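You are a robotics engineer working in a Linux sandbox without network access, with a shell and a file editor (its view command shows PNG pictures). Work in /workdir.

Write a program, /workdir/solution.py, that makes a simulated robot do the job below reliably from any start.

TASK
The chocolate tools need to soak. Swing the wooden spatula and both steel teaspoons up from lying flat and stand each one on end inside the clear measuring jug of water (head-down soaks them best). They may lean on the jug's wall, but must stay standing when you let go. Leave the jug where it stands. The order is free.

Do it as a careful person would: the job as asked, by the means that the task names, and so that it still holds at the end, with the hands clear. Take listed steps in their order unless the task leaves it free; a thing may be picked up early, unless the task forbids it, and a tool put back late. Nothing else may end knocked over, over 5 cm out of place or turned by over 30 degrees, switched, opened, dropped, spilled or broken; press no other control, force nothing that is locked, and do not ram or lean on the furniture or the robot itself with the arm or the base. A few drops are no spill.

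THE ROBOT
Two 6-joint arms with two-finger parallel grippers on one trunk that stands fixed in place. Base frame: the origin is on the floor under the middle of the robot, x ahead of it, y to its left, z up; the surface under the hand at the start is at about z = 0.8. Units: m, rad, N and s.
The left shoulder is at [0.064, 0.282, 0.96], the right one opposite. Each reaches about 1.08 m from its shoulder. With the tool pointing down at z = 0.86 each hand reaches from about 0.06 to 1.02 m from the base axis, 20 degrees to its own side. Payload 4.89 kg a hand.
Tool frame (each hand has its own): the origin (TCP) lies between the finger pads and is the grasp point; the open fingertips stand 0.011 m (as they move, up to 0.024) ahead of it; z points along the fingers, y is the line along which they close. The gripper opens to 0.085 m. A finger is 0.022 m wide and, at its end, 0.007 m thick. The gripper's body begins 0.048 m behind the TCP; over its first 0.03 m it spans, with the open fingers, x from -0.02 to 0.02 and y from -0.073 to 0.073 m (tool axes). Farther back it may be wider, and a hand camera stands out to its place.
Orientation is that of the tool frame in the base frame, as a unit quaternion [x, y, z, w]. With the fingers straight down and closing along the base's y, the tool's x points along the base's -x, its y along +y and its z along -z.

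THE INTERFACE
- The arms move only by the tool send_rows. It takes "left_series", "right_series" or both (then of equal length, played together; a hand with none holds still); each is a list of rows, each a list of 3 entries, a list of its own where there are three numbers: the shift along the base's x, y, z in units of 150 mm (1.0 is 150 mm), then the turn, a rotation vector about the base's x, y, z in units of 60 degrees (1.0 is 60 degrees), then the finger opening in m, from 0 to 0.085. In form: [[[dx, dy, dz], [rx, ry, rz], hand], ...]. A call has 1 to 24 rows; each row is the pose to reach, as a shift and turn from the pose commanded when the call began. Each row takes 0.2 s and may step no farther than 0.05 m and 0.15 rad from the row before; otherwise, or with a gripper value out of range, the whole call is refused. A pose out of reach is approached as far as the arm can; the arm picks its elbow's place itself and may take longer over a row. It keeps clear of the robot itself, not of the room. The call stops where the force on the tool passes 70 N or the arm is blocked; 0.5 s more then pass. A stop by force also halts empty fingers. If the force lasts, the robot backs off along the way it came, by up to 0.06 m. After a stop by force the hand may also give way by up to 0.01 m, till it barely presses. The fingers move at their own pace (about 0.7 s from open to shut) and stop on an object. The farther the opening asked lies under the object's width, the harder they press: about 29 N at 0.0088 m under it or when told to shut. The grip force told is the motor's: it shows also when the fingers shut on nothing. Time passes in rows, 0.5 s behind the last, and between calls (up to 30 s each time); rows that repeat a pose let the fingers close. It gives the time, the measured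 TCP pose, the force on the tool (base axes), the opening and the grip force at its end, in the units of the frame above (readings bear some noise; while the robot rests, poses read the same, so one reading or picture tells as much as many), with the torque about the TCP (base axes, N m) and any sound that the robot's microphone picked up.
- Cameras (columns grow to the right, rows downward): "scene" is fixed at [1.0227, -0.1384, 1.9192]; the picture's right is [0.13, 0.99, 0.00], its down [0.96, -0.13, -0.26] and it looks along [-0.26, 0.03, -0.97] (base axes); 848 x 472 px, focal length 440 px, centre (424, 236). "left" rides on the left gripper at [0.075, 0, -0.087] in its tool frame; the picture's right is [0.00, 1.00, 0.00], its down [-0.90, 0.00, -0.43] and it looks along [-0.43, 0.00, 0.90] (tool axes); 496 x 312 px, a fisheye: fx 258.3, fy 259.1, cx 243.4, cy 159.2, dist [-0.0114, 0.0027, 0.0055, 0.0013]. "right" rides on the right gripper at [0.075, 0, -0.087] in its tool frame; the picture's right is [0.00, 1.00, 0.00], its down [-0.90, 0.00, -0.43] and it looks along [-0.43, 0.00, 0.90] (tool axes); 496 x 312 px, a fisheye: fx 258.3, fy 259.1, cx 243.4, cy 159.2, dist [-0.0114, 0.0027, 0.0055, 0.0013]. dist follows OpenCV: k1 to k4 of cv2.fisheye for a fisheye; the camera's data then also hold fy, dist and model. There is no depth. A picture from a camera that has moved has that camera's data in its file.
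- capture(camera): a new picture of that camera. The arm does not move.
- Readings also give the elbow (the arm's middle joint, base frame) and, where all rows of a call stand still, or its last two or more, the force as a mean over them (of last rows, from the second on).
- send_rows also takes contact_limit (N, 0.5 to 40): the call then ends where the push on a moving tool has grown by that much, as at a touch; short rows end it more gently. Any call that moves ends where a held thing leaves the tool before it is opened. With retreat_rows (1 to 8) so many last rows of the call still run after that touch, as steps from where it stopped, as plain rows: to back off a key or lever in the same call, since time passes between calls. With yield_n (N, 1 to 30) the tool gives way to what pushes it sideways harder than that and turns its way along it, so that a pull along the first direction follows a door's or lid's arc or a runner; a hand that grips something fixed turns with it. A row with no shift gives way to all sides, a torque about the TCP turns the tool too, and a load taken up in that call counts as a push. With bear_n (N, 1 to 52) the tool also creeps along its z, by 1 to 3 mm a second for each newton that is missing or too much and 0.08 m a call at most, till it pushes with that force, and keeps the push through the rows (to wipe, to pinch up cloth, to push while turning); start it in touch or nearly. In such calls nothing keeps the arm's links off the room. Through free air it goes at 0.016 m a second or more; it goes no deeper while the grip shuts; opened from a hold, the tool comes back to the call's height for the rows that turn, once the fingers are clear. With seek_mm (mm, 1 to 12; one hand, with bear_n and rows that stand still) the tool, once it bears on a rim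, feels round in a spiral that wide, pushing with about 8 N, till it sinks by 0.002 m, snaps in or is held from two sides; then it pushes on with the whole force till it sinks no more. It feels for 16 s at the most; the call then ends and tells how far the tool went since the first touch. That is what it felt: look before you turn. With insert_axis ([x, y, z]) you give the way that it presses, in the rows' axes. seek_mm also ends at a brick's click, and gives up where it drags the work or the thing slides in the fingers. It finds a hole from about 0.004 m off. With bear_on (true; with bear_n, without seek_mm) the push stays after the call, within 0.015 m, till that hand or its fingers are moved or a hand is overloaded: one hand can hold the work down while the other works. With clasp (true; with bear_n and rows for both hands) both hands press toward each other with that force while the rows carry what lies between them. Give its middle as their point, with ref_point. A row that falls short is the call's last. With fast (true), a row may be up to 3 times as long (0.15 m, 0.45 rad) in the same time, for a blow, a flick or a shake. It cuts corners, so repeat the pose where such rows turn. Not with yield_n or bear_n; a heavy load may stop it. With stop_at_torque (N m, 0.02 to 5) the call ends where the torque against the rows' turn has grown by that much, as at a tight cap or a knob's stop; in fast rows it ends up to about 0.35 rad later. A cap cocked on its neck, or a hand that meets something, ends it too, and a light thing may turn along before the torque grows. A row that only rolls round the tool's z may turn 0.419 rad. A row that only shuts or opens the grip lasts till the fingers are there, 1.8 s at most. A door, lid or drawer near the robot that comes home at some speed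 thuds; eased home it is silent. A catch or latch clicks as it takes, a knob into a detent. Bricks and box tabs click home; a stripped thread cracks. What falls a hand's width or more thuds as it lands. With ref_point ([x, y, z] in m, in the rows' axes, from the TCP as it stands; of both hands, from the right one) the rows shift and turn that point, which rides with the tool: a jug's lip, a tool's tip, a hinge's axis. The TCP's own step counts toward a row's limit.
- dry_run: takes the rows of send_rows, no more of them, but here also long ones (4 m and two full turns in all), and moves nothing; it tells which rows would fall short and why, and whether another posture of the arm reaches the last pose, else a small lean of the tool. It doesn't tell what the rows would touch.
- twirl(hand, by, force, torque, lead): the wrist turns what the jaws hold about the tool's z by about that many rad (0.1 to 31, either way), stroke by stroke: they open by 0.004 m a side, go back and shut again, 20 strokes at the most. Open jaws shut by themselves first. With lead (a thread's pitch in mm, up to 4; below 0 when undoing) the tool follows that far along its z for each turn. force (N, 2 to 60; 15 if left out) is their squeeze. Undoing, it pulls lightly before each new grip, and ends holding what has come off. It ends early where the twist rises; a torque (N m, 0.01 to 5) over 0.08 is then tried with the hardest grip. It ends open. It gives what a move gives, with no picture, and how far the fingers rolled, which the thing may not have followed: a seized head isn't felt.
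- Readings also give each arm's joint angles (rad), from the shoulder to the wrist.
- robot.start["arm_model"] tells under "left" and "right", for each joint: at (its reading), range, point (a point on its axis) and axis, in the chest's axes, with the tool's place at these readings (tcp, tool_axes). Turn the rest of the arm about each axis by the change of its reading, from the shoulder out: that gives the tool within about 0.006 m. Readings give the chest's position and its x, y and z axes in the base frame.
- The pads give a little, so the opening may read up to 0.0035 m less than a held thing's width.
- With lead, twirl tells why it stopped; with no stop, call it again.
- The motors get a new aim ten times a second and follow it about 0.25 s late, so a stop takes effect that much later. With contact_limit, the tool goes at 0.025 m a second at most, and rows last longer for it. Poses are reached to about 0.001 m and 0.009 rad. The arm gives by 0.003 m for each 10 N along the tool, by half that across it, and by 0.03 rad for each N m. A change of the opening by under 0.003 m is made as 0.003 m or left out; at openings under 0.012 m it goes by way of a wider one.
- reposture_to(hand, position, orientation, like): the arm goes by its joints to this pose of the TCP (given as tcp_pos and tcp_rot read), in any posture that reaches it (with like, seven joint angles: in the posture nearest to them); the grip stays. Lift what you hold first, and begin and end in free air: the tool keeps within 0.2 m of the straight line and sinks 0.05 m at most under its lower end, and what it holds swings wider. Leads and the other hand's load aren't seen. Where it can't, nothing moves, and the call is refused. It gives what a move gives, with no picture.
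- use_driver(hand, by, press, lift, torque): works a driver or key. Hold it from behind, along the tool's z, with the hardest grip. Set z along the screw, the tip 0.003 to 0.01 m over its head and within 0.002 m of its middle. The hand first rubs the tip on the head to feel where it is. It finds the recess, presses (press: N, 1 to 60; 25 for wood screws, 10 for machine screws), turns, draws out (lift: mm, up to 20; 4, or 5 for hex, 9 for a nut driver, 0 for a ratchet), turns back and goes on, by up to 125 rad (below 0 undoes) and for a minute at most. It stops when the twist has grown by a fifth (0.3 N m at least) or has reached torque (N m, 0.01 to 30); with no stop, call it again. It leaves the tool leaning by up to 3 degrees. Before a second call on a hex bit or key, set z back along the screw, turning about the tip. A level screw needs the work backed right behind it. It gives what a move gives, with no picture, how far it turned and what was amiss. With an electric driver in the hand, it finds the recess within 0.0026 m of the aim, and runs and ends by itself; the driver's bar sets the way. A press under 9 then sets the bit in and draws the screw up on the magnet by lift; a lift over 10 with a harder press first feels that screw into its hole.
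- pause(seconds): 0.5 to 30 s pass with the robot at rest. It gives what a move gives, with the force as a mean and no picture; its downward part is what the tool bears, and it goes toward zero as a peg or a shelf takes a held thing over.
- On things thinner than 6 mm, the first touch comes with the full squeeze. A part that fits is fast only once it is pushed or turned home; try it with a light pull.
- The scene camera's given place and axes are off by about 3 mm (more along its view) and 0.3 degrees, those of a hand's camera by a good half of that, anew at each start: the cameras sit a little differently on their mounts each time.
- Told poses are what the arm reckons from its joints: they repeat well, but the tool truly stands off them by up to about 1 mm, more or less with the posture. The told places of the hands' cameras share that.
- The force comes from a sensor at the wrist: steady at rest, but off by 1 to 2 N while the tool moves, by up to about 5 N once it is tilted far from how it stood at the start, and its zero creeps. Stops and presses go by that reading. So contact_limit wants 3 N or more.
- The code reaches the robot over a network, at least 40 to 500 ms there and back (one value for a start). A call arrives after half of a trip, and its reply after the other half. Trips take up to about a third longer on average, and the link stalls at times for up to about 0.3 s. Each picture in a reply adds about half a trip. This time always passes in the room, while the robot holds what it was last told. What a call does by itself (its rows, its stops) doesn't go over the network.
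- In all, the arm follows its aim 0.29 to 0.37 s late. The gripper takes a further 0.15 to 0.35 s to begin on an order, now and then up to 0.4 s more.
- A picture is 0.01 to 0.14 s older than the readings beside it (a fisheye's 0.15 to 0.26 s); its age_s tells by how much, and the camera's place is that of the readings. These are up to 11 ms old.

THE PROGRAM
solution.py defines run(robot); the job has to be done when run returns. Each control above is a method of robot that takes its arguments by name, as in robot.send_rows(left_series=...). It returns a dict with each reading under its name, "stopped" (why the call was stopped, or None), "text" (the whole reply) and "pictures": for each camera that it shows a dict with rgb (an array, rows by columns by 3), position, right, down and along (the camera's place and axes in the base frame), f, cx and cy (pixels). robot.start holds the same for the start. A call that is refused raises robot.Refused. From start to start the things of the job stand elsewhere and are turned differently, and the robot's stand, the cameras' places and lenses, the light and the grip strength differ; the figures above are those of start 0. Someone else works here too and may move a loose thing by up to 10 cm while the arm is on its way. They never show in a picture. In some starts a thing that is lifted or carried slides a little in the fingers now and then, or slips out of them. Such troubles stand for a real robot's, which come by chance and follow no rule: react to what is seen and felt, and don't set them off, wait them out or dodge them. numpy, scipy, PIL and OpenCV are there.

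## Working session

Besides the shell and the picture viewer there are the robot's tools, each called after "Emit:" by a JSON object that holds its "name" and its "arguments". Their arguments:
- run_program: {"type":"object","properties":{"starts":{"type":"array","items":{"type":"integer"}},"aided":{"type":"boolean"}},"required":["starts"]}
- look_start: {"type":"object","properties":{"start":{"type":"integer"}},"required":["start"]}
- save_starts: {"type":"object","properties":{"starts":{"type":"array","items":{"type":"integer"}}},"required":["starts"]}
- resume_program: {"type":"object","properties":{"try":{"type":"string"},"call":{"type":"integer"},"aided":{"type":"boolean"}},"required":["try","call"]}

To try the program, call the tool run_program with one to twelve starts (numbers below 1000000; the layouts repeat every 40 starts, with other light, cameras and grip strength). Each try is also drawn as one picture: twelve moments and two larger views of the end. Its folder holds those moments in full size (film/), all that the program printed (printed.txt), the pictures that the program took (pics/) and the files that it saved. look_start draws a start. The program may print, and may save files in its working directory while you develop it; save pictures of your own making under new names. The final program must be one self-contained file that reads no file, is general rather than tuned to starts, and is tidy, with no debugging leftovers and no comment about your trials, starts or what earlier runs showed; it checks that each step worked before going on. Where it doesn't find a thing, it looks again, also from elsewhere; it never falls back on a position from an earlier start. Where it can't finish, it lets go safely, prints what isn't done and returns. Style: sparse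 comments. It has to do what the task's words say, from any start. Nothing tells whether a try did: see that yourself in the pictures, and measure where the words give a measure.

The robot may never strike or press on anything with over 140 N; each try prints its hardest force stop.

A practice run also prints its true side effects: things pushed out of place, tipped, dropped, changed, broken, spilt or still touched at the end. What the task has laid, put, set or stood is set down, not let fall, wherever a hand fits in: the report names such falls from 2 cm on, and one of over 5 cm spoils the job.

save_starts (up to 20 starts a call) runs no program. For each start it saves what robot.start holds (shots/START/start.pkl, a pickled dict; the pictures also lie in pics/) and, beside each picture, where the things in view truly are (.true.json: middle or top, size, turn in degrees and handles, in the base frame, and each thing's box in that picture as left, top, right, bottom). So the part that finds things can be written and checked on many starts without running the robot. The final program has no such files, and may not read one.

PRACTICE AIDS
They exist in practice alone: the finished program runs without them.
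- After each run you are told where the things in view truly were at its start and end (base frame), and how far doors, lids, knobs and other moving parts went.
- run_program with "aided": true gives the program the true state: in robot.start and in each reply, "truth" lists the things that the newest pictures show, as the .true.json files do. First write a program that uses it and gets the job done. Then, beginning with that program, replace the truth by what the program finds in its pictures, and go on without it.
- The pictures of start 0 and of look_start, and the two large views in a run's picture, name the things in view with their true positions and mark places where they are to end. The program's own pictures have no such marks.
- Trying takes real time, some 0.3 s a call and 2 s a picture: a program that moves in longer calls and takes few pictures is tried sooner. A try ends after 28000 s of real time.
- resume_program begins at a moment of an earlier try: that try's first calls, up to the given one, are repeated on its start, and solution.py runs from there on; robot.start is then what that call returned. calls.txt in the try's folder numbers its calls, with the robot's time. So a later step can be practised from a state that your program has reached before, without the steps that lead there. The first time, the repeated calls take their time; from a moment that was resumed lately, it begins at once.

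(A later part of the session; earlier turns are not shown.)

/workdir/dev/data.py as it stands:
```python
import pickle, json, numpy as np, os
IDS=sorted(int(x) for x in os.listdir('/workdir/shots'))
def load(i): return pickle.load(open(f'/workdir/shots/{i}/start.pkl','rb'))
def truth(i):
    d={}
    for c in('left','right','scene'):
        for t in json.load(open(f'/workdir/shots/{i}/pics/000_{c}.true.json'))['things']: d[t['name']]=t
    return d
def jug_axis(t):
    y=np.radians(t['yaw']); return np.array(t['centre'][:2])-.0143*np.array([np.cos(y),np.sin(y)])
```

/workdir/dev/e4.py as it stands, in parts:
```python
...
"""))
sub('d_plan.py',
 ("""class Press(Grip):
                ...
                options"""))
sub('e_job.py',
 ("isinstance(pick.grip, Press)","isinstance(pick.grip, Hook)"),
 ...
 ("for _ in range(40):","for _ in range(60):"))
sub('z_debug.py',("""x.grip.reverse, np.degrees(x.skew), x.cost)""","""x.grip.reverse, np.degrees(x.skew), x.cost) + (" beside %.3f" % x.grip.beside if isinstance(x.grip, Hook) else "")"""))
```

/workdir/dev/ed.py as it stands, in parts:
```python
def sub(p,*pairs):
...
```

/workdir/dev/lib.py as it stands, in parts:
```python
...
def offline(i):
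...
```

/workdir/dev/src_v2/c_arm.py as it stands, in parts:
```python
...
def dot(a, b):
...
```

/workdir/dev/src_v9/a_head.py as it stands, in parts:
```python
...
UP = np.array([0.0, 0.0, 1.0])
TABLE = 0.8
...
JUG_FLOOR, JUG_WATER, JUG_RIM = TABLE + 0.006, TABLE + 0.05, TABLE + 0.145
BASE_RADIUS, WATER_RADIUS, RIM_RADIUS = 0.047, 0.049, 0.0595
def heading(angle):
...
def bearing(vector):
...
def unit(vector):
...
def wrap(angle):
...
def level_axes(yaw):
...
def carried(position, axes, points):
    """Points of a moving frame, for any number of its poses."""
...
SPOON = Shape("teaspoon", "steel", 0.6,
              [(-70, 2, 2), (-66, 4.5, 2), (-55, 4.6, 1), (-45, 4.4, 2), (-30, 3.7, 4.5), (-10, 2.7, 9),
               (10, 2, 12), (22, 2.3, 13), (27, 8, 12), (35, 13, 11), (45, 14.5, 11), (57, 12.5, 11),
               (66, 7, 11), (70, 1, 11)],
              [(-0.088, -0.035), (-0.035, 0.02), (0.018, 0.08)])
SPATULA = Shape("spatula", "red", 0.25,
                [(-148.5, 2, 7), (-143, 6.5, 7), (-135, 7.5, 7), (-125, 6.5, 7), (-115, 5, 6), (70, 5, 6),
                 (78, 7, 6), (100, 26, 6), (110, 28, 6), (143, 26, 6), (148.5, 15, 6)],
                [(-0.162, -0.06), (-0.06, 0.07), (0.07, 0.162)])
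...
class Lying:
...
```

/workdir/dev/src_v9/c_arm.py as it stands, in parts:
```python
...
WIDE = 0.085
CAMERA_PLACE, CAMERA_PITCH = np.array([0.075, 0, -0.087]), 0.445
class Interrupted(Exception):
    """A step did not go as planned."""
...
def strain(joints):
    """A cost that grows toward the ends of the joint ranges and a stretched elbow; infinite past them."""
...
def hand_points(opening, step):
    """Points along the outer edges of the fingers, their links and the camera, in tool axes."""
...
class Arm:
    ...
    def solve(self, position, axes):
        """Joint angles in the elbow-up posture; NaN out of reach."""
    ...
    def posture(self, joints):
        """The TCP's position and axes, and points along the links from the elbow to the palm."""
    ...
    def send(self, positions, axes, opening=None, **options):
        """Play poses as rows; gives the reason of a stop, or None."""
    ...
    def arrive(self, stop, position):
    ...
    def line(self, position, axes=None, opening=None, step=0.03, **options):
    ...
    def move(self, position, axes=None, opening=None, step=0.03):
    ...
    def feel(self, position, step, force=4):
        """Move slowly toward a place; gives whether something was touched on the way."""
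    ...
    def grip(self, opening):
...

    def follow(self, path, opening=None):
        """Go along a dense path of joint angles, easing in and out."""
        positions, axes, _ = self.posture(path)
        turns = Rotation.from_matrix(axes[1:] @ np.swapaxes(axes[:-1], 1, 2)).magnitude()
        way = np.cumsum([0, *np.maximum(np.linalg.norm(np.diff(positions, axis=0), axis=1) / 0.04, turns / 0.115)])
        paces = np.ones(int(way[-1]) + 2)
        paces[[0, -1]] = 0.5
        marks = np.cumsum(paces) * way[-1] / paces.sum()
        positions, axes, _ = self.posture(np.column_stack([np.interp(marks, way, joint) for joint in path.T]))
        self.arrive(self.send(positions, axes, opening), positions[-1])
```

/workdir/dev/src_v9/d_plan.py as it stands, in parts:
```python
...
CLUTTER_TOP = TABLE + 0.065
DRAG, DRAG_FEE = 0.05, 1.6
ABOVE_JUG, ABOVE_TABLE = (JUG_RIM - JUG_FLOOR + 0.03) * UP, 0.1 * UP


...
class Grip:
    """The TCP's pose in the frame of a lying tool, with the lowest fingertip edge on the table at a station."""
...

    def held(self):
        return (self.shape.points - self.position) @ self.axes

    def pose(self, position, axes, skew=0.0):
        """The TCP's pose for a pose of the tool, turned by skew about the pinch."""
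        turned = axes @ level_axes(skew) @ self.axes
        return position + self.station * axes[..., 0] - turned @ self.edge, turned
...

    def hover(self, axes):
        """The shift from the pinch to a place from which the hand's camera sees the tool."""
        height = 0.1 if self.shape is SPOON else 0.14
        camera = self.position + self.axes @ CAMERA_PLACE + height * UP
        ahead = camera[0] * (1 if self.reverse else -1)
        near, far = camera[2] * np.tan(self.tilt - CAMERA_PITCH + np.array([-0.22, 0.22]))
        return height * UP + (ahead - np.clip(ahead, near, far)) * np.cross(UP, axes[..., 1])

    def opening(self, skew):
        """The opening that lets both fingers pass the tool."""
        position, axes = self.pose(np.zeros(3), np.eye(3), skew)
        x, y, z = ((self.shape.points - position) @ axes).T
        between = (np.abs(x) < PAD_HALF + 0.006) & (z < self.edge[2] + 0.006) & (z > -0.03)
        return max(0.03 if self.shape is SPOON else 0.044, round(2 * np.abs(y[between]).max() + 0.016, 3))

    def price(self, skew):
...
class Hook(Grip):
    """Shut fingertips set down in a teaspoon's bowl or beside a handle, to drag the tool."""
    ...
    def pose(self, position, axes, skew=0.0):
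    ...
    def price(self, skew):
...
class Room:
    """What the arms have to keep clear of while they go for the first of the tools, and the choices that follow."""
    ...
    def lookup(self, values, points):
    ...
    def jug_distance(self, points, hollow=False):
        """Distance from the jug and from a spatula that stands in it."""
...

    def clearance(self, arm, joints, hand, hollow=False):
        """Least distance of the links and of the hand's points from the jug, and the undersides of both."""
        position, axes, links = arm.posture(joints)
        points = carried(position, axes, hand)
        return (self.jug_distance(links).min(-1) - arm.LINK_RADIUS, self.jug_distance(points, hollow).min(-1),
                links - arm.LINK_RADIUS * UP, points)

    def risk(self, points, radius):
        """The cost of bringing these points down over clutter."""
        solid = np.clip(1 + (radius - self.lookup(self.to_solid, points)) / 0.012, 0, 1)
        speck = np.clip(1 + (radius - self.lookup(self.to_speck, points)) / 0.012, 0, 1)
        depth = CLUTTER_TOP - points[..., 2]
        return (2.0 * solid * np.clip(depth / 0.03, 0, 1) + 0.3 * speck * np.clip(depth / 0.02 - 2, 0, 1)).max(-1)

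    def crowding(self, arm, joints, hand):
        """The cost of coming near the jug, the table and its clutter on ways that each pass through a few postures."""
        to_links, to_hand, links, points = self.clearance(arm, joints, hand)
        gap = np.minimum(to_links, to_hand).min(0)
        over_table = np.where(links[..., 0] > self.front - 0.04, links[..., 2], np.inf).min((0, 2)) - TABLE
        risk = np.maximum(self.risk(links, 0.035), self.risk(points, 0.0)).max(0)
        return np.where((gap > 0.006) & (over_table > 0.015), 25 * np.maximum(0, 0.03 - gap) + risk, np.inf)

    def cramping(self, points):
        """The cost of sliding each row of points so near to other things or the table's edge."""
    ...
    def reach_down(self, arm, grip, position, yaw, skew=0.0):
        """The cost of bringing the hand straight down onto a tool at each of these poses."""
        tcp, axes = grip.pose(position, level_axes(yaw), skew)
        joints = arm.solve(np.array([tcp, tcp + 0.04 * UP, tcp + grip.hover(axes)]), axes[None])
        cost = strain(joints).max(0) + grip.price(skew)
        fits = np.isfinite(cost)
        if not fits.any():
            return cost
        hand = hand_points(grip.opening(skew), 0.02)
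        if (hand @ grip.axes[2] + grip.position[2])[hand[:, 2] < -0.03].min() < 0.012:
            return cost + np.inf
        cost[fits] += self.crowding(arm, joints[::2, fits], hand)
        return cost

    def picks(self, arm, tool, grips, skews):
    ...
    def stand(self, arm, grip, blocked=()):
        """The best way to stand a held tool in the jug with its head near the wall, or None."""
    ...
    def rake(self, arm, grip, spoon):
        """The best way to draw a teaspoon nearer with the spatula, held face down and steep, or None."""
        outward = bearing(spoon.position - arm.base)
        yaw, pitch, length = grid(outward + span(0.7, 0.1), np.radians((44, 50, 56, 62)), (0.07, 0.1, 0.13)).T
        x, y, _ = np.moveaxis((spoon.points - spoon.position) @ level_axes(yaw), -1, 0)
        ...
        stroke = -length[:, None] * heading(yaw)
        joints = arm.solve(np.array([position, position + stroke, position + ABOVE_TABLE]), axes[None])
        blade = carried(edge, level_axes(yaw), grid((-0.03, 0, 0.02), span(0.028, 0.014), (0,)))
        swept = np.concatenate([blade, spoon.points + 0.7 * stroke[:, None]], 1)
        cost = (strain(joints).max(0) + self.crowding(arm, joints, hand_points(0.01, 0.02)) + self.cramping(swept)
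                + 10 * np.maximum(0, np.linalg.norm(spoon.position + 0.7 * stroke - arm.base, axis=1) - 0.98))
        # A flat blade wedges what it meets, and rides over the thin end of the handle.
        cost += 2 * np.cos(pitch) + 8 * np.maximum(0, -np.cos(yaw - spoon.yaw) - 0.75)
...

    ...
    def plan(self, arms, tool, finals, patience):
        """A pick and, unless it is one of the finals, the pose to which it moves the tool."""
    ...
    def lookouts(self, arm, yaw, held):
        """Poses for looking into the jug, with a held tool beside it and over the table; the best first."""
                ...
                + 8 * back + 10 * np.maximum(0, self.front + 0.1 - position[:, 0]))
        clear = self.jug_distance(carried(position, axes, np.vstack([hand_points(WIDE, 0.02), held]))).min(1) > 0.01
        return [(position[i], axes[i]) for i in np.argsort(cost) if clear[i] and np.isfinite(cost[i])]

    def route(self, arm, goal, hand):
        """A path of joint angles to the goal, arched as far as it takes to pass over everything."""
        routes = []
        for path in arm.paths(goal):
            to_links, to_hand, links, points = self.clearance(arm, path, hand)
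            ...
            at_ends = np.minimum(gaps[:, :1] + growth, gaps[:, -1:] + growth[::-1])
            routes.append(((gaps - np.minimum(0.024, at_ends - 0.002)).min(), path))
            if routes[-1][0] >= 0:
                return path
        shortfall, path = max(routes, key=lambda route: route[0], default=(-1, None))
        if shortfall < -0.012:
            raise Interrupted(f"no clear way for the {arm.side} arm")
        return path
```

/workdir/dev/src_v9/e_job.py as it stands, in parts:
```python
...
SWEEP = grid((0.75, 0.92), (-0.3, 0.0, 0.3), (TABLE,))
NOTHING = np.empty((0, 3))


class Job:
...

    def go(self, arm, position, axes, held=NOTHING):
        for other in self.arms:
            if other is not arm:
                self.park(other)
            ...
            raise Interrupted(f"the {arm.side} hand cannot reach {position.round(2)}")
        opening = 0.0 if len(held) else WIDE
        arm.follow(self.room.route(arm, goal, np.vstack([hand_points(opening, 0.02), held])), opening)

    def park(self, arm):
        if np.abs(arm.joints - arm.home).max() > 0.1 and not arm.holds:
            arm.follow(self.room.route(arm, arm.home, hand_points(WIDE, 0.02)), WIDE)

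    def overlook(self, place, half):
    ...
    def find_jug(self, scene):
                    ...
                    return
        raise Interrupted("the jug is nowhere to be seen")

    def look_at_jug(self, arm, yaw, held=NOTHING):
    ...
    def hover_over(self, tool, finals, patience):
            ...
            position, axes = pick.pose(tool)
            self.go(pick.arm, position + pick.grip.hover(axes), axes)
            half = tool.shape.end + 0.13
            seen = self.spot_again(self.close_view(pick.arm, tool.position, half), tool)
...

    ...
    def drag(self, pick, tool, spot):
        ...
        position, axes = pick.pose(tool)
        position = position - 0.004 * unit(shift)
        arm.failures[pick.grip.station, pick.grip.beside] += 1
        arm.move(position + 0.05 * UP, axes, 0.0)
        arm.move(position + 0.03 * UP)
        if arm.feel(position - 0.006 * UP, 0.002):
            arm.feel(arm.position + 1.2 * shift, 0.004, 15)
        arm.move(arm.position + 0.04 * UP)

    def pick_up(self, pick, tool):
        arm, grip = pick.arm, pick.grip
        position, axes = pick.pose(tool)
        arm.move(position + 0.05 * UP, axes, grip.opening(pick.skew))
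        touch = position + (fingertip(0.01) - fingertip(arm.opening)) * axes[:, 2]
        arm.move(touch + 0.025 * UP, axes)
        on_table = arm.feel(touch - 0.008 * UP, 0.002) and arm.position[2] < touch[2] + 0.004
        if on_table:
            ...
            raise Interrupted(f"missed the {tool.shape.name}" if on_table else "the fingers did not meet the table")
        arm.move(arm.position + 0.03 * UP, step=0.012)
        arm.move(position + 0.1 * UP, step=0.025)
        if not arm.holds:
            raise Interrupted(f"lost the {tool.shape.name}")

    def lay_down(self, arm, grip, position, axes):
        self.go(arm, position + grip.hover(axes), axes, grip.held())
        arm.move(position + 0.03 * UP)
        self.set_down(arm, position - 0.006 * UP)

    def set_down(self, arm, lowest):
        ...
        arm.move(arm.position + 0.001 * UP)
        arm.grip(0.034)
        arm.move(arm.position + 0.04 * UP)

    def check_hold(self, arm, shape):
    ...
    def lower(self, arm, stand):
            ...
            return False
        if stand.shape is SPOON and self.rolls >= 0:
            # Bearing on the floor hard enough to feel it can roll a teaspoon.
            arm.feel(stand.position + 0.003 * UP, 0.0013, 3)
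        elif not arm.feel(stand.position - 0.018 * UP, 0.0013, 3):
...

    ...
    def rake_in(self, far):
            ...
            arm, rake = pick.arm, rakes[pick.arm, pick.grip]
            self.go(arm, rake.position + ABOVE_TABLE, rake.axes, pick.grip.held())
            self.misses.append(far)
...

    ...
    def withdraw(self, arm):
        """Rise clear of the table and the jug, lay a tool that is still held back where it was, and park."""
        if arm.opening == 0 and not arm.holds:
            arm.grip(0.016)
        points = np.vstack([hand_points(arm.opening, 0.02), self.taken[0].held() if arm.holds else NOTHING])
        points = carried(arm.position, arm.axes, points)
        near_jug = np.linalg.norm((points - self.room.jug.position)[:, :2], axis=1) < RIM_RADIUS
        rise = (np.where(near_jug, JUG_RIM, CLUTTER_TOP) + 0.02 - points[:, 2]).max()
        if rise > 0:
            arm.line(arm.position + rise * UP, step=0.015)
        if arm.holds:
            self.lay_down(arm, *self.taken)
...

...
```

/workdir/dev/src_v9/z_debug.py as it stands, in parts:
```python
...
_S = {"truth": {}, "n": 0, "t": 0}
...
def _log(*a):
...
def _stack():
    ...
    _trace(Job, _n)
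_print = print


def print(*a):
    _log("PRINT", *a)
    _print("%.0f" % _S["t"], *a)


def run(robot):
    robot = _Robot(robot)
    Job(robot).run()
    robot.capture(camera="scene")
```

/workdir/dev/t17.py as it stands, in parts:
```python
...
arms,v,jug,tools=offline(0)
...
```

```bash
cd /workdir/dev; python - <<'E'
from ed import sub
sub('d_plan.py',
('''    def hover(self, axes):
        """The shift from the pinch to a place from which the hand's camera sees the tool."""
        height = 0.1 if self.shape is SPOON else 0.14
        camera = self.position + self.axes @ CAMERA_PLACE + height * UP
        ahead = camera[0] * (1 if self.reverse else -1)
        near, far = camera[2] * np.tan(self.tilt - CAMERA_PITCH + np.array([-0.22, 0.22]))
        return height * UP + (ahead - np.clip(ahead, near, far)) * np.cross(UP, axes[..., 1])
''','''    def hover(self, axes, up):
        """The shift from the pinch to a place from which the hand's camera sees the tool; higher beside the jug."""
        height = (0.1 if self.shape is SPOON else 0.14) + 0.2 * np.linalg.norm(up - UP, axis=-1, keepdims=True)
        camera = self.position + self.axes @ CAMERA_PLACE
        ahead = camera[0] * (1 if self.reverse else -1)
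        near, far = ((camera[2] + height) * np.tan(self.tilt - CAMERA_PITCH + off) for off in (-0.22, 0.22))
        return height * up + (ahead - np.clip(ahead, near, far)) * np.cross(UP, axes[..., 1])
'''),
('''    def clearance(self, arm, joints, hand, hollow=False):
''','''    def way_up(self, points):
        """The shift by which these points rise 1 m: slanted off the jug's flared wall where they lie beside it."""
        out = (points - self.jug.position) * [1, 1, 0] + np.maximum(0, points[..., 2:] - JUG_RIM) * 100 * UP
        out = np.take_along_axis(out, dot(out, out).argmin(-1)[..., None, None], -2)[..., 0, :]
        far = np.linalg.norm(out, axis=-1, keepdims=True)
        return UP + np.interp(far, (0.04, 0.042, 0.11, 0.15), (0, 0.3, 0.3, 0)) * heading(bearing(out))

    def clearance(self, arm, joints, hand, hollow=False):
'''),
('''    def crowding(self, arm, joints, hand):
        """The cost of coming near the jug, the table and its clutter on ways that each pass through a few postures."""
        to_links, to_hand, links, points = self.clearance(arm, joints, hand)
        gap = np.minimum(to_links, to_hand).min(0)
        over_table = np.where(links[..., 0] > self.front - 0.04, links[..., 2], np.inf).min((0, 2)) - TABLE
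        risk = np.maximum(self.risk(links, 0.035), self.risk(points, 0.0)).max(0)
        return np.where((gap > 0.006) & (over_table > 0.015), 25 * np.maximum(0, 0.03 - gap) + risk, np.inf)
''','''    def nearness(self, arm, joints, hand, least):
        """The cost of coming near the jug on ways that each pass through a few postures."""
        gap = np.minimum(*self.clearance(arm, joints, hand)[:2]).min(0)
        return np.where(gap > least, 40 * np.maximum(0, least + 0.02 - gap), np.inf)

    def crowding(self, arm, joints, hand):
        """The cost of coming near the table and its clutter on such ways."""
        position, axes, links = arm.posture(joints)
        links = links - arm.LINK_RADIUS * UP
        over_table = np.where(links[..., 0] > self.front - 0.04, links[..., 2], np.inf).min((0, 2)) - TABLE
        risk = np.maximum(self.risk(links, 0.035), self.risk(carried(position, axes, hand), 0.0)).max(0)
        return np.where(over_table > 0.015, risk, np.inf)
'''),
('''        """The cost of bringing the hand straight down onto a tool at each of these poses."""
        tcp, axes = grip.pose(position, level_axes(yaw), skew)
        joints = arm.solve(np.array([tcp, tcp + 0.04 * UP, tcp + grip.hover(axes)]), axes[None])
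''','''        """The cost of bringing the hand down onto a tool at each of these poses, and of lifting it."""
        tcp, axes = grip.pose(position, level_axes(yaw), skew)
        up = self.way_up(carried(position, level_axes(yaw), grip.shape.points))
        way = tcp + np.array([0 * up, LIFT * up, *np.linspace(0.05 * up, grip.hover(axes, up), 4)])
        joints = arm.solve(way, axes[None])
'''),
('''        cost[fits] += self.crowding(arm, joints[::2, fits], hand)
        return cost
''','''        joints = joints[:, fits]
        cost[fits] += self.crowding(arm, joints[[0, -1]], hand) + np.max([
            self.nearness(arm, joints, hand, 0.01),
            self.nearness(arm, joints[1:3], np.vstack([hand, grip.held()]), 0.005),
            self.nearness(arm, joints[-1:], hand_points(WIDE, 0.02), 0.02)], 0)
        return cost
'''),
('''    def opening(self, skew):
        return 0.0
''','''    def held(self):
        return NOTHING

    def opening(self, skew):
        return 0.0
'''),
('''DRAG, DRAG_FEE = 0.05, 1.6
ABOVE_JUG, ABOVE_TABLE = (JUG_RIM - JUG_FLOOR + 0.03) * UP, 0.1 * UP
''','''LIFT, DRAG, DRAG_FEE = 0.1, 0.05, 1.6
ABOVE_JUG = (JUG_RIM - JUG_FLOOR + 0.03) * UP
NOTHING = np.empty((0, 3))
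'''),
('''position + stroke, position + ABOVE_TABLE]), axes[None])
''','''position + stroke, position + LIFT * UP]), axes[None])
'''),
('''        cost = (strain(joints).max(0) + self.crowding(arm, joints, hand_points(0.01, 0.02)) + self.cramping(swept)
                + 10 *''','''        hand = hand_points(0.01, 0.02)
        cost = (strain(joints).max(0) + self.crowding(arm, joints, hand) + self.nearness(arm, joints, hand, 0.015)
                + self.cramping(swept)
                + 10 *'''),
('''np.vstack([hand_points(WIDE, 0.02), held]))).min(1) > 0.01
''','''np.vstack([hand_points(WIDE, 0.02), held]))).min(1) > 0.02
'''),
('''    def route(self, arm, goal, hand):
        """A path of joint angles to the goal, arched as far as it takes to pass over everything."""
        routes = []
''','''    def route(self, arm, goal, held):
        """A path of joint angles to the goal, arched as far as it takes to pass over everything."""
        routes, hand = [], np.vstack([hand_points(arm.opening, 0.02), held])
'''),
('''            routes.append(((gaps - np.minimum(0.024, at_ends - 0.002)).min(), path))
''','''            wanted = np.minimum([[0.035], [0.035], [0.024]], at_ends - 0.002)
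            if (gaps < np.maximum(0.6 * wanted, 0.002))[:2, 1:].any():
                continue
            routes.append(((gaps - wanted).min(), path))
'''),
('''        if shortfall < -0.012:
''','''        if shortfall < -0.014:
'''),
)
sub('c_arm.py',
('''    def follow(self, path, opening=None):''','''    def follow(self, path):'''),
('''        self.arrive(self.send(positions, axes, opening), positions[-1])''','''        self.arrive(self.send(positions, axes), positions[-1])'''),
)
sub('e_job.py',
('''NOTHING = np.empty((0, 3))
''',''),
('''    def go(self, arm, position, axes, held=NOTHING):
''','''    def go(self, arm, position, axes, held=NOTHING):
        """Travel to a pose; an empty hand opens out of its camera's way only once it is there."""
'''),
('''        opening = 0.0 if len(held) else WIDE
        arm.follow(self.room.route(arm, goal, np.vstack([hand_points(opening, 0.02), held])), opening)
''','''        arm.follow(self.room.route(arm, goal, held))
        if not len(held) and arm.opening < WIDE:
            arm.grip(WIDE)
'''),
('''self.room.route(arm, arm.home, hand_points(WIDE, 0.02)), WIDE)
''','''self.room.route(arm, arm.home, NOTHING))

    def rise(self, arm):
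        """Lift the hand and what it holds clear of the table, and out of the jug if they are in it."""
        points = np.vstack([hand_points(arm.opening, 0.02), self.taken[0].held() if arm.holds else NOTHING])
        points = carried(arm.position, arm.axes, points)
        at_jug = np.linalg.norm((points - self.room.jug.position)[:, :2], axis=1) < RIM_RADIUS
        height = (np.where(at_jug, JUG_RIM, CLUTTER_TOP) + 0.02 - points[:, 2]).max()
        if height > 0:
            arm.line(arm.position + height * self.room.way_up(points), step=0.015)
'''),
('''        raise Interrupted("the jug is nowhere to be seen")
''','''        self.vain_searches.append(Jug)
        raise Interrupted("the jug is nowhere to be seen")
'''),
('''position + pick.grip.hover(axes), axes)
''','''position + pick.grip.hover(axes, self.room.way_up(tool.points)), axes)
'''),
('''        position = position - 0.004 * unit(shift)
        arm.failures[pick.grip.station, pick.grip.beside] += 1
        arm.move(position + 0.05 * UP, axes, 0.0)
        arm.move(position + 0.03 * UP)
        if arm.feel(position - 0.006 * UP, 0.002):
            arm.feel(arm.position + 1.2 * shift, 0.004, 15)
        arm.move(arm.position + 0.04 * UP)
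''','''        position, up = position - 0.004 * unit(shift), self.room.way_up(tool.points)
        arm.failures[pick.grip.station, pick.grip.beside] += 1
        arm.grip(0.0)
        arm.move(position + 0.05 * up, axes)
        arm.move(position + 0.03 * up)
        if arm.feel(position - 0.006 * up, 0.002):
            arm.feel(arm.position + 1.2 * shift, 0.004, 15)
        self.rise(arm)
'''),
('''        arm, grip = pick.arm, pick.grip
        position, axes = pick.pose(tool)
        arm.move(position + 0.05 * UP, axes, grip.opening(pick.skew))
''','''        arm, grip, up = pick.arm, pick.grip, self.room.way_up(tool.points)
        position, axes = pick.pose(tool)
        arm.grip(grip.opening(pick.skew))
        arm.move(position + 0.05 * up, axes)
'''),
('''        arm.move(touch + 0.025 * UP, axes)
        on_table = arm.feel(touch - 0.008 * UP, 0.002)''','''        arm.move(touch + 0.025 * up, axes)
        on_table = arm.feel(touch - 0.008 * up, 0.002)'''),
('''        arm.move(arm.position + 0.03 * UP, step=0.012)
        arm.move(position + 0.1 * UP, step=0.025)
''','''        arm.move(arm.position + 0.03 * up, step=0.012)
        arm.move(position + LIFT * up, step=0.025)
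'''),
('''        self.go(arm, position + grip.hover(axes), axes, grip.held())
        arm.move(position + 0.03 * UP)
        self.set_down(arm, position - 0.006 * UP)
''','''        up = self.room.way_up(carried(position, axes, grip.held()))
        self.go(arm, position + LIFT * up, axes, grip.held())
        arm.move(position + 0.03 * up)
        self.set_down(arm, position - 0.006 * up)
'''),
('''        arm.grip(0.034)
        arm.move(arm.position + 0.04 * UP)
''','''        arm.grip(0.034)
        self.rise(arm)
'''),
('''self.rolls >= 0:
            # Bearing on the floor hard enough to feel it can roll a teaspoon.
''','''self.rolls > 1:
            # Bearing on the floor hard enough to feel it keeps rolling this teaspoon: stop just short.
'''),
('''rake.position + ABOVE_TABLE,''','''rake.position + LIFT * UP,'''),
('''        points = np.vstack([hand_points(arm.opening, 0.02), self.taken[0].held() if arm.holds else NOTHING])
        points = carried(arm.position, arm.axes, points)
        near_jug = np.linalg.norm((points - self.room.jug.position)[:, :2], axis=1) < RIM_RADIUS
        rise = (np.where(near_jug, JUG_RIM, CLUTTER_TOP) + 0.02 - points[:, 2]).max()
        if rise > 0:
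            arm.line(arm.position + rise * UP, step=0.015)
''','''        self.rise(arm)
'''),
('''        """Rise clear of the table and the jug, lay a tool that is still held back where it was, and park."""''','''        """Rise, lay a tool that is still held back where it was, and park."""'''),
)
E
export OMP_NUM_THREADS=1 OPENBLAS_NUM_THREADS=1; python evalplan.py $(seq 0 19) > p_after.txt 2>&1; diff <(sed -E 's/ [0-9.]+s$//' p_before.txt) <(sed -E 's/ [0-9.]+s$//' p_after.txt); grep -o "[0-9.]*s$" p_after.txt | sort -n | tail -3
```

```text
2c2
<    teaspoon [ 1.08 -0.22] yaw    5  cost 0.38 right u 0.003 tilt -40 rev 1 skew  10 -> spot [ 0.73 -0.32]   40
---
>    teaspoon [ 1.08 -0.22] yaw    5  cost 0.47 right u 0.003 tilt -40 rev 1 skew  10 -> spot [ 0.73 -0.32]   40
6c6
<    teaspoon [ 0.94 -0.15] yaw  146  cost 0.29 right u -0.012 tilt -15 rev 0 skew  10 -> spot [ 0.78 -0.2 ]  120
---
>    teaspoon [ 0.94 -0.15] yaw  146  cost 0.42 right u -0.030 tilt  25 rev 1 skew   0 -> spot [ 0.78 -0.2 ]  120
10,11c10,11
<    teaspoon [ 1.02 -0.16] yaw  -73  cost 1.19 right u 0.003 tilt -40 rev 0 skew -40 -> spot [ 0.74 -0.36]  240
<    teaspoon [0.97 0.15] yaw  -63  cost 0.20 left  u -0.003 tilt -25 rev 1 skew   0 -> spot [0.74 0.36]  300
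---
>    teaspoon [ 1.02 -0.16] yaw  -73  cost 1.13 right u -0.012 tilt  48 rev 1 skew -40 -> spot [ 0.74 -0.36]  240
>    teaspoon [0.97 0.15] yaw  -63  cost 0.25 left  u -0.003 tilt  32 rev 0 skew   0 -> spot [0.74 0.36]  300
14c14
<    teaspoon [ 1.05 -0.16] yaw  -33  cost 1.30 right u 0.046 tilt  56 rev 0 skew  84 -> spot [ 1.02 -0.2 ]  -33
---
>    teaspoon [ 1.05 -0.16] yaw  -33  cost 2.76 right u -0.042 tilt -25 rev 1 skew  40 -> spot [ 0.73 -0.04]    0
30c30
<    teaspoon [ 0.9  -0.22] yaw  -12  cost 0.04 right u -0.003 tilt   0 rev 0 skew   0 -> spot [ 0.68 -0.28]  340
---
>    teaspoon [ 0.9  -0.22] yaw  -12  cost 0.16 right u -0.012 tilt   0 rev 0 skew   0 -> spot [ 0.68 -0.32]  340
34,35c34,35
<    teaspoon [ 1.06 -0.24] yaw  170  cost 0.43 right u 0.003 tilt -32 rev 0 skew  20 -> spot [ 0.75 -0.32]   40
<    teaspoon [1.06 0.12] yaw   32  cost 0.86 left  u 0.003 tilt  48 rev 0 skew -20 -> spot [0.75 0.24]  260
---
>    teaspoon [ 1.06 -0.24] yaw  170  cost 0.52 right u 0.003 tilt -32 rev 0 skew  20 -> spot [ 0.75 -0.36]   40
>    teaspoon [1.06 0.12] yaw   32  cost 0.88 left  u 0.003 tilt  48 rev 0 skew -20 -> spot [0.75 0.24]  260
42c42
<    teaspoon [ 1.04 -0.11] yaw  -58  cost 0.38 right u 0.046 tilt  56 rev 0 skew  96 -> spot [ 1.   -0.14]  -58
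---
>    teaspoon [ 1.04 -0.11] yaw  -58  cost 0.53 right u 0.046 tilt  56 rev 0 skew 108 -> spot [ 1.   -0.14]  -58
50,51c50,51
<    teaspoon [ 1.   -0.12] yaw  -51  cost 1.24 right u -0.003 tilt -32 rev 1 skew  30 -> spot [ 0.68 -0.28]  340
<    teaspoon [1.06 0.21] yaw    3  cost 0.31 left  u -0.012 tilt -32 rev 1 skew   0 -> spot [0.65 0.16]  300
---
>    teaspoon [ 1.   -0.12] yaw  -51  cost 2.03 left  u -0.033 tilt  56 rev 0 skew   0 stand side 330 cost 0.05
>    teaspoon [1.06 0.21] yaw    3  cost 0.34 left  u 0.003 tilt -40 rev 1 skew -10 -> spot [0.65 0.16]  300
54c54
<    teaspoon [ 1.11 -0.27] yaw -162  cost 0.44 right u 0.003 tilt  48 rev 1 skew   0 -> spot [ 0.8  -0.24]  280
---
>    teaspoon [ 1.11 -0.27] yaw -162  cost 0.45 right u 0.003 tilt  48 rev 1 skew   0 -> spot [ 0.7  -0.44]  220
58,59c58,59
<    teaspoon [ 0.86 -0.19] yaw   31  cost 0.16 right u -0.012 tilt   0 rev 0 skew  10 -> spot [ 0.69 -0.44]   40
<    teaspoon [0.9  0.08] yaw -151  cost 0.19 left  u -0.012 tilt -15 rev 0 skew   0 -> spot [0.69 0.16]  240
---
>    teaspoon [ 0.86 -0.19] yaw   31  cost 0.37 right u -0.012 tilt   0 rev 0 skew  10 -> spot [ 0.69 -0.44]   40
>    teaspoon [0.9  0.08] yaw -151  cost 0.26 left  u 0.003 tilt -15 rev 0 skew   0 -> spot [0.69 0.16]  240
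67c67
<    teaspoon [1.08 0.1 ] yaw -173  cost 1.44 left  u 0.003 tilt  48 rev 1 skew -30 -> spot [0.72 0.28]  300
---
>    teaspoon [1.08 0.1 ] yaw -173  cost 1.45 left  u 0.003 tilt  48 rev 1 skew -30 -> spot [0.72 0.28]  300
70c70
<    teaspoon [ 0.96 -0.19] yaw  -95  cost 0.24 right u 0.003 tilt -25 rev 0 skew -10 -> spot [ 0.73 -0.48]   20
---
>    teaspoon [ 0.96 -0.19] yaw  -95  cost 0.35 right u 0.003 tilt  25 rev 1 skew -10 -> spot [ 0.73 -0.08]    0
81,90d80
< Traceback (most recent call last):
<   File "/workdir/dev/evalplan.py", line 5, in <module>
<     arms,v,jug,tools=offline(i)
<                      ~~~~~~~^^^
<   File "/workdir/dev/lib.py", line 8, in offline
<     st=load(i); rob=types.SimpleNamespace(start=st); rd=dict(st); arms=[Arm(rob,s,rd) for s in('left','right')]
<   File "/workdir/dev/data.py", line 3, in load
<     def load(i): return pickle.load(open(f'/workdir/shots/{i}/start.pkl','rb'))
<                                     ~~~~^^^^^^^^^^^^^^^^^^^^^^^^^^^^^^^^^^^^^^
< FileNotFoundError: [Errno 2] No such file or directory: '/workdir/shots/20/start.pkl'
4.7s
4.7s
5.2s
```

```bash
cd /workdir/dev; export OMP_NUM_THREADS=1 OPENBLAS_NUM_THREADS=1; cat > t47.py <<'E'
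from lib import *
def breakdown(room,arm,grip,tool,skew):
    position,yaw=tool.position[None],np.array([tool.yaw])
    tcp, axes = grip.pose(position, level_axes(yaw), skew)
    up = room.way_up(carried(position, level_axes(yaw), grip.shape.points))
    way = tcp + np.array([0 * up, LIFT * up, *np.linspace(0.05 * up, grip.hover(axes, up), 4)])
    j = arm.solve(way, axes[None]); hand=hand_points(grip.opening(skew),.02)
    l,h,_,_=room.clearance(arm,j,hand); w=room.clearance(arm,j[-1:],hand_points(WIDE,.02))[1]
    return 'strain %s price %.2f crowd %.2f links %s hand %s wide %.3f'%(strain(j)[:,0].round(2),grip.price(skew),room.crowding(arm,j[[0,-1]],hand)[0],l[:,0].round(3),h[:,0].round(3),w[0,0])
if __name__=='__main__':
  for i,k,side,grip,skew in ((3,0,1,Hook(SPOON,.046,np.radians(56)),84),(3,0,1,Grip(SPOON,-.042,np.radians(-25),True),40),(12,0,1,Grip(SPOON,-.003,np.radians(-32),True),30),(12,0,0,Grip(SPOON,-.033,np.radians(56)),0)):
    arms,v,jug,tools=offline(i); tool=tools[k]; room=Room(v,jug,[],[tool]+[o for o in tools if o is not tool])
    print(i,jug.position.round(2),breakdown(room,arms[side],grip,tool,np.radians(skew)))
E
python t47.py
```

```text
3 [ 0.74 -0.29  0.8 ] strain [0.88 0.71 0.67 0.09 0.   0.  ] price 0.00 crowd 0.00 links [0.028 0.031 0.024 0.016 0.019 0.029] hand [0.189 0.18  0.184 0.167 0.152 0.139] wide 0.133
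3 [ 0.74 -0.29  0.8 ] strain [0.19 0.52 0.29 0.34 0.41 0.52] price 0.72 crowd 0.00 links [0.018 0.108 0.065 0.08  0.096 0.108] hand [0.111 0.117 0.111 0.111 0.113 0.117] wide 0.117
12 [ 0.66 -0.06  0.8 ] strain [0.07 0.27 0.13 0.   0.   0.  ] price 0.43 crowd 0.25 links [0.022 0.099 0.056 0.063 0.074 0.087] hand [0.114 0.116 0.114 0.1   0.085 0.074] wide 0.074
12 [ 0.66 -0.06  0.8 ] strain [0. 0. 0. 0. 0. 0.] price 0.00 crowd 2.03 links [0.054 0.057 0.054 0.054 0.055 0.057] hand [0.126 0.127 0.126 0.126 0.126 0.127] wide 0.127
```

```bash
cd /workdir/dev; export OMP_NUM_THREADS=1 OPENBLAS_NUM_THREADS=1; python - <<'E'
from ed import sub
sub('d_plan.py',('40 * np.maximum(0, least + 0.02 - gap)','30 * np.maximum(0, least + 0.02 - gap)'),('(2.0 * solid *','(2.5 * solid *'))
E
cat > t48.py <<'E'
# plans and routes for tools lying near the jug
from lib import *
import sys,time
def at(arm,joints,opening):
    p,a,_=arm.posture(joints); arm.readings[arm.side+'_tcp_pos']=p; arm.readings[arm.side+'_tcp_rot']=Rotation.from_matrix(a).as_quat(); arm.opening=opening
def try_route(room,arm,goal,held):
    try: path=room.route(arm,goal,held)
    except Interrupted: return 'FAIL'
    l,h,_,_=room.clearance(arm,path,np.vstack([hand_points(arm.opening,.004),held]))
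    return '%d'%(1000*min(l.min(),h.min()))
rng=np.random.default_rng(int(sys.argv[1]))
for n in range(int(sys.argv[2])):
    i=int(rng.integers(20)); arms,v,jug,tools=offline(i)
    shape=SPOON if rng.random()<.75 else SPATULA
    room=Room(v,jug,[],tools); want=rng.uniform(0,.07)
    for _ in range(20000):
        tool=Lying(shape,jug.position+rng.uniform(.04,.28)*heading(rng.uniform(0,7)),rng.uniform(-3.14,3.14))
        g=np.linalg.norm((tool.points-jug.position)[:,:2],axis=1).min()-BASE_RADIUS
        if abs(g-want)<.003 and g>0 and tool.points[:,0].min()>room.front+.01 and room.lookup(room.to_solid,tool.points).min()>.01: break
    else: continue
    room=Room(v,jug,[],[tool]+tools)
    room.others=[]; t=time.time()
    finals=room.finals(arms,shape); pick,spot=room.plan(arms,tool,finals,.9)
    s='%2d %-8s gap %2.0f at %4.0f rel %4.0f hd %4.0f'%(i,shape.name,g*1e3,np.degrees(bearing(tool.position-jug.position)),np.degrees(wrap(tool.yaw-bearing(tool.position-jug.position))),np.degrees(wrap(jug.yaw-bearing(tool.position-jug.position))))
    if pick is None: print(s,'NONE',flush=True); continue
    arm=pick.arm; p,a=pick.pose(tool); up=room.way_up(tool.points)
    s+=' %s c%.2f u%.3f t%.0f'%('hook' if isinstance(pick.grip,Hook) else 'relay' if spot else 'direct',pick.cost,pick.grip.station,np.degrees(pick.grip.tilt))
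    at(arm,arm.home,WIDE); hov=arm.solve(p+pick.grip.hover(a,up),a); s+=' in '+try_route(room,arm,hov,NOTHING)
    at(arm,hov,WIDE); s+=' home '+try_route(room,arm,arm.home,NOTHING)
    at(arm,arm.solve(p+LIFT*up,a),0.0); held=pick.grip.held()
    if isinstance(pick.grip,Hook): s+=' out '+try_route(room,arm,arm.home,NOTHING)
    elif spot:
        q,b=pick.grip.pose(spot.position,level_axes(spot.yaw)); s+=' out '+try_route(room,arm,arm.solve(q+LIFT*room.way_up(spot.points),b),held)
    else:
        st=room.stand(arm,pick.grip); yaw=st.side+np.pi*(st.axes[:,0]@heading(st.side)<0)
        g=arm.solve(*room.lookouts(arm,yaw,held)[0]); s+=' out '+try_route(room,arm,g,held)
        at(arm,g,0.0); s+=' above '+try_route(room,arm,arm.solve(st.position+ABOVE_JUG,st.axes),held)
        s+=' back '+try_route(room,arm,arm.solve(p+LIFT*up,a),held)
    print(s,'%.1fs'%(time.time()-t),flush=True)
E
(timeout 500 python t48.py 1 50 > n1.txt 2>&1 &) ; timeout 500 python t48.py 2 50 > n2.txt 2>&1; sleep 15; cat n1.txt n2.txt | sort -k4 -n
```

```text
11 teaspoon gap  0 at    0 rel -171 hd -112 relay c1.34 u-0.030 t-15 in 48 home 48 out 37 4.6s
 1 spatula  gap  2 at   78 rel   51 hd  143 relay c0.71 u0.030 t-32 in 156 home 156 out 10 3.4s
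 6 spatula  gap  3 at  -34 rel   24 hd  175 relay c0.24 u0.030 t25 in 108 home 108 out 47 3.8s
 9 spatula  gap  3 at   65 rel   19 hd -114 relay c0.28 u0.030 t-32 in 256 home 256 out 51 2.6s
16 teaspoon gap  3 at  158 rel -106 hd -157 NONE
18 spatula  gap  4 at  160 rel  -73 hd  -47 relay c1.63 u-0.080 t56 in 75 home 75 out 22 8.8s
19 teaspoon gap  5 at -113 rel   40 hd  -11 hook c0.44 u0.046 t35 in 93 home 93 out 26 10.0s
 4 teaspoon gap  6 at   14 rel   61 hd -154 hook c0.77 u0.046 t56 in 70 home 70 out 17 8.1s
13 spatula  gap  7 at   82 rel -169 hd -132 direct c0.10 u-0.035 t50 in 228 home 228 out 36 above 30 back 36 0.2s
14 teaspoon gap  7 at  120 rel -119 hd   57 hook c1.35 u-0.025 t48 in 45 home 45 out 23 9.9s
18 teaspoon gap  7 at   30 rel   21 hd   83 relay c0.45 u0.003 t-25 in 129 home 129 out 49 6.6s
16 teaspoon gap  8 at   75 rel  -14 hd  -74 relay c0.24 u0.003 t-25 in 156 home 156 out 36 7.5s
18 spatula  gap  9 at   55 rel -127 hd   58 relay c1.05 u-0.080 t-25 in 111 home 111 out 27 6.9s
 2 teaspoon gap 10 at  -84 rel  -18 hd  129 relay c0.23 u0.003 t-15 in 117 home 117 out 31 4.4s
 4 spatula  gap 11 at  -67 rel  115 hd  -73 direct c0.55 u-0.035 t50 in 86 home 86 out 13 above 30 back 13 0.4s
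12 spatula  gap 11 at  131 rel  -61 hd -106 relay c0.83 u0.030 t-32 in 162 home 162 out 9 5.5s
 0 teaspoon gap 13 at -119 rel -131 hd -111 direct c0.08 u-0.033 t56 in 89 home 89 out 32 above 29 back 32 0.2s
 8 spatula  gap 13 at   20 rel   72 hd  -38 hook c0.80 u0.030 t48 in 104 home 104 out 45 5.0s
 9 spatula  gap 13 at  104 rel   18 hd -153 relay c0.37 u0.030 t0 in 166 home 166 out 33 3.1s
18 spatula  gap 15 at   -5 rel  -24 hd  118 relay c0.10 u0.030 t15 in 116 home 116 out 35 3.3s
 6 teaspoon gap 16 at   36 rel   91 hd  105 hook c0.72 u0.046 t48 in 147 home 147 out 38 9.7s
 2 teaspoon gap 17 at  -73 rel  104 hd  118 direct c0.62 u-0.033 t51 in 33 home 33 out 27 above 30 back 27 0.1s
 7 teaspoon gap 18 at  174 rel  102 hd  -85 direct c0.60 u-0.033 t56 in 38 home 38 out 35 above 29 back 35 0.1s
18 spatula  gap 18 at  -79 rel   16 hd -168 relay c0.00 u0.030 t0 in 187 home 187 out 35 2.7s
 2 teaspoon gap 19 at  -37 rel   75 hd   82 hook c0.32 u0.046 t48 in 114 home 114 out 40 6.8s
 2 teaspoon gap 20 at  -18 rel -127 hd   63 relay c0.79 u-0.030 t0 in 56 home 56 out 39 5.4s
14 spatula  gap 20 at  -44 rel  146 hd -139 direct c0.09 u-0.035 t50 in 161 home 161 out 35 above 30 back 35 0.2s
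 2 teaspoon gap 21 at   39 rel -175 hd    6 relay c1.09 u-0.012 t-25 in 125 home 125 out 29 6.6s
 5 teaspoon gap 21 at -114 rel   37 hd   40 relay c0.53 u0.003 t48 in 81 home 81 out 31 5.3s
 6 spatula  gap 21 at  -23 rel  -33 hd  164 relay c0.07 u0.030 t0 in 100 home 100 out 40 4.1s
12 teaspoon gap 21 at  -71 rel  126 hd   96 direct c0.00 u-0.033 t56 in 90 home 90 out 38 above 29 back 38 0.1s
15 spatula  gap 22 at  -52 rel  -25 hd  113 relay c0.00 u0.030 t0 in 163 home 163 out 42 2.5s
 0 teaspoon gap 23 at -171 rel   67 hd  -59 hook c0.36 u0.046 t35 in 83 home 83 out 52 13.5s
10 spatula  gap 24 at   19 rel  -24 hd   60 relay c4.55 u-0.020 t48 in 103 home 103 out 41 2.9s
 3 teaspoon gap 25 at   61 rel   81 hd   21 NONE
14 spatula  gap 25 at  125 rel  -62 hd   52 relay c0.81 u0.030 t-25 in 116 home 116 out 20 4.6s
17 teaspoon gap 25 at  -69 rel -159 hd  157 relay c0.19 u-0.012 t-15 in 123 home 123 out 28 4.1s
12 teaspoon gap 27 at  -67 rel   52 hd   92 relay c0.38 u0.003 t40 in 54 home 54 out 48 7.4s
13 teaspoon gap 27 at    2 rel  -90 hd  -52 relay c1.73 u-0.042 t-40 in 90 home 90 out 20 8.2s
10 teaspoon gap 29 at -139 rel  -86 hd -142 hook c0.32 u0.046 t48 in 112 home 112 out 46 11.4s
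12 teaspoon gap 30 at  -11 rel   47 hd   36 hook c0.25 u0.046 t35 in 92 home 92 out 64 7.9s
 2 teaspoon gap 31 at  101 rel  -32 hd  -56 relay c0.10 u0.003 t-15 in 113 home 113 out 51 7.5s
 5 teaspoon gap 31 at   33 rel   36 hd -107 hook c1.65 u0.046 t48 in 85 home 85 out 65 5.3s
11 teaspoon gap 31 at  -78 rel -125 hd  -34 relay c0.79 u-0.030 t25 in 70 home 70 out 32 5.8s
17 teaspoon gap 31 at    1 rel  -69 hd   87 hook c0.25 u0.046 t35 in 68 home 68 out 37 8.5s
 6 spatula  gap 32 at  -88 rel    6 hd -131 direct c0.86 u-0.035 t30 in 163 home 163 out 45 above 30 back 45 0.2s
11 teaspoon gap 33 at   33 rel   55 hd -145 relay c0.38 u0.003 t48 in 57 home 57 out 35 4.9s
18 spatula  gap 33 at   21 rel   65 hd   92 relay c0.92 u0.030 t15 in 82 home 82 out 41 3.7s
 3 spatula  gap 34 at -171 rel -102 hd -107 direct c0.26 u-0.035 t50 in 86 home 86 out 43 above 30 back 43 0.1s
13 teaspoon gap 34 at   22 rel  -25 hd  -72 relay c0.25 u-0.003 t0 in 55 home 55 out 56 6.1s
 2 teaspoon gap 35 at  -89 rel  -48 hd  134 relay c0.22 u0.003 t-25 in 104 home 104 out 56 6.3s
10 teaspoon gap 36 at   42 rel  -80 hd   37 NONE
13 spatula  gap 36 at  -47 rel  126 hd   -3 direct c0.16 u-0.035 t50 in 89 home 89 out 42 above 30 back 42 0.2s
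 1 spatula  gap 38 at  100 rel -158 hd  121 direct c0.30 u-0.035 t50 in 248 home 248 out 49 above 30 back 49 0.4s
 1 teaspoon gap 38 at   97 rel -119 hd  124 direct c0.25 u-0.033 t56 in 92 home 92 out 45 above 30 back 45 0.1s
 6 teaspoon gap 38 at   45 rel  -87 hd   96 direct c0.75 u-0.033 t56 in 37 home 37 out 33 above 30 back 33 0.1s
 9 teaspoon gap 39 at -105 rel   53 hd   56 relay c0.34 u0.003 t40 in 68 home 68 out 49 5.1s
 3 teaspoon gap 40 at   23 rel   25 hd   59 relay c0.81 u-0.003 t-15 in 52 home 52 out 57 4.5s
18 teaspoon gap 41 at   90 rel  132 hd   23 relay c0.83 u-0.030 t-15 in 72 home 72 out 35 8.4s
 3 spatula  gap 42 at  -29 rel   58 hd  111 relay c0.38 u0.030 t0 in 95 home 95 out 48 3.1s
 4 teaspoon gap 42 at -116 rel   61 hd  -24 relay c0.80 u0.003 t-32 in 104 home 104 out 22 6.9s
 8 teaspoon gap 42 at   97 rel  -30 hd -115 relay c0.25 u-0.003 t0 in 90 home 90 out 67 7.0s
16 spatula  gap 43 at  -22 rel  105 hd   23 direct c0.41 u-0.035 t50 in 85 home 85 out 37 above 30 back 37 0.3s
19 teaspoon gap 45 at  -70 rel  142 hd  -54 direct c0.00 u-0.033 t56 in 134 home 134 out 41 above 29 back 41 0.2s
 7 spatula  gap 46 at  110 rel  149 hd  -21 direct c0.28 u-0.035 t50 in 190 home 190 out 67 above 30 back 67 0.2s
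 6 teaspoon gap 47 at   14 rel   60 hd  127 relay c0.31 u0.003 t25 in 51 home 51 out 40 6.3s
 7 teaspoon gap 47 at  -84 rel   26 hd  173 relay c0.10 u0.003 t-15 in 131 home 131 out 50 5.6s
 7 teaspoon gap 47 at -164 rel -130 hd -107 direct c0.18 u-0.033 t51 in 110 home 110 out 35 above 30 back 35 0.1s
 8 teaspoon gap 48 at   31 rel  -73 hd  -49 direct c0.68 u-0.033 t56 in 47 home 47 out 38 above 30 back 38 0.1s
10 teaspoon gap 49 at  -65 rel  -43 hd  144 relay c0.10 u0.003 t-15 in 96 home 96 out 49 2.9s
11 teaspoon gap 49 at -171 rel -103 hd   59 direct c0.49 u-0.033 t56 in 66 home 66 out 35 above 29 back 35 0.1s
13 teaspoon gap 50 at   78 rel -177 hd -128 direct c0.12 u-0.033 t56 in 205 home 205 out 43 above 30 back 43 0.1s
13 teaspoon gap 50 at  -32 rel -155 hd  -18 relay c0.50 u-0.030 t0 in 83 home 83 out 48 5.0s
17 teaspoon gap 53 at  101 rel -113 hd  -13 direct c0.38 u-0.033 t51 in 67 home 67 out 27 above 30 back 27 0.3s
 0 teaspoon gap 54 at  -74 rel   45 hd -156 relay c0.10 u0.003 t-15 in 98 home 98 out 57 5.9s
 1 teaspoon gap 54 at   31 rel -130 hd -170 relay c0.47 u-0.003 t-32 in 121 home 121 out 65 2.8s
 3 spatula  gap 54 at  -94 rel  142 hd  176 direct c0.00 u-0.035 t50 in 194 home 194 out 60 above 30 back 60 0.2s
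 3 teaspoon gap 54 at  -45 rel -147 hd  127 relay c0.23 u-0.003 t0 in 120 home 120 out 49 3.3s
19 teaspoon gap 54 at -100 rel  -24 hd  -24 relay c0.10 u0.003 t-15 in 119 home 119 out 67 5.5s
18 teaspoon gap 55 at   73 rel   35 hd   40 relay c0.12 u0.003 t-15 in 111 home 111 out 76 5.3s
 9 teaspoon gap 56 at   77 rel  -55 hd -126 relay c0.34 u-0.003 t0 in 75 home 75 out 51 6.6s
 0 teaspoon gap 57 at  -29 rel   42 hd  159 relay c0.36 u-0.003 t0 in 69 home 69 out 50 5.1s
14 teaspoon gap 57 at  -35 rel  -52 hd -148 relay c0.17 u0.003 t-15 in 101 home 101 out 54 4.8s
15 teaspoon gap 58 at   91 rel  -15 hd  -30 relay c0.34 u-0.003 t0 in 103 home 103 out 72 6.2s
16 teaspoon gap 58 at   12 rel   91 hd  -11 hook c0.32 u0.046 t48 in 99 home 99 out 57 6.9s
18 teaspoon gap 58 at  107 rel    2 hd    6 relay c0.57 u0.003 t-15 in 145 home 145 out 35 10.1s
 1 teaspoon gap 60 at   36 rel   16 hd -175 relay c1.39 u-0.012 t-32 in 162 home 162 out 88 3.5s
19 teaspoon gap 60 at  102 rel -167 hd  134 direct c0.00 u-0.033 t56 in 209 home 209 out 41 above 29 back 41 0.2s
 5 spatula  gap 61 at   89 rel  105 hd -163 relay c0.59 u0.030 t56 in 99 home 99 out 51 3.3s
12 spatula  gap 62 at  -28 rel  145 hd   53 relay c0.49 u0.030 t25 in 160 home 160 out 36 2.5s
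13 teaspoon gap 62 at  -41 rel  -19 hd   -9 relay c0.10 u0.003 t-15 in 131 home 131 out 44 5.8s
13 teaspoon gap 62 at  -49 rel -101 hd   -1 hook c0.62 u0.046 t35 in 104 home 104 out 39 8.1s
 8 spatula  gap 63 at   72 rel  147 hd  -90 direct c0.57 u-0.035 t40 in 245 home 245 out 40 above 30 back 40 0.3s
14 teaspoon gap 63 at  -39 rel  -70 hd -144 relay c0.21 u0.003 t-32 in 120 home 120 out 60 4.3s
17 teaspoon gap 66 at   12 rel  121 hd   76 relay c0.33 u-0.003 t0 in 55 home 55 out 51 4.6s
 2 teaspoon gap 67 at   29 rel -128 hd   16 direct c1.50 u-0.033 t56 in 94 home 94 out 47 above 29 back 47 5.7s
 6 teaspoon gap 68 at   69 rel  -54 hd   72 relay c0.04 u-0.003 t0 in 75 home 75 out 63 6.3s
13 teaspoon gap 68 at   -2 rel  169 hd  -48 relay c0.04 u-0.003 t0 in 77 home 77 out 69 4.3s
13 teaspoon gap 69 at  -68 rel  105 hd   18 direct c0.06 u-0.033 t56 in 82 home 82 out 39 above 30 back 39 0.1s
 7 teaspoon gap 72 at -172 rel  109 hd  -99 direct c0.00 u-0.033 t56 in 93 home 93 out 56 above 29 back 56 0.1s
```

```bash
cd /workdir/dev; python - <<'E'
from ed import sub
sub('z_debug.py',('''_print = print
''','''_print = print
_plain_send = Arm.send


def _send(self, positions, axes, opening=None, **options):
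    job = _S.get("job")
    if job and job.room:
        try:
            P, A = np.array([self.position, *positions]), np.array([self.axes, *axes])
            P, A = np.vstack([P, (P[1:] + P[:-1]) / 2]), np.vstack([A, (A[1:] + A[:-1]) / 2])
            wide = max(self.opening, opening or 0)
            pts = np.vstack([hand_points(wide, 0.004), job.taken[0].held() if self.holds else NOTHING])
            h = job.room.jug_distance(carried(P, A, pts), hollow=True).min()
            l = np.nanmin(job.room.jug_distance(self.posture(self.solve(P, A))[2]).min(-1)) - self.LINK_RADIUS
            if min(h, l) < 0.022:
                _log("NEAR", _stack(), "hand %.0f links %.0f" % (1000 * h, 1000 * l))
        except Exception as e:
            _log("NEAR?", e)
    return _plain_send(self, positions, axes, opening, **options)


Arm.send = _send
'''),('''    Job(robot).run()
''','''    _S["job"] = Job(robot)
    _S["job"].run()
'''))
E
./build.sh
```

```text
1559 ../solution.py
```

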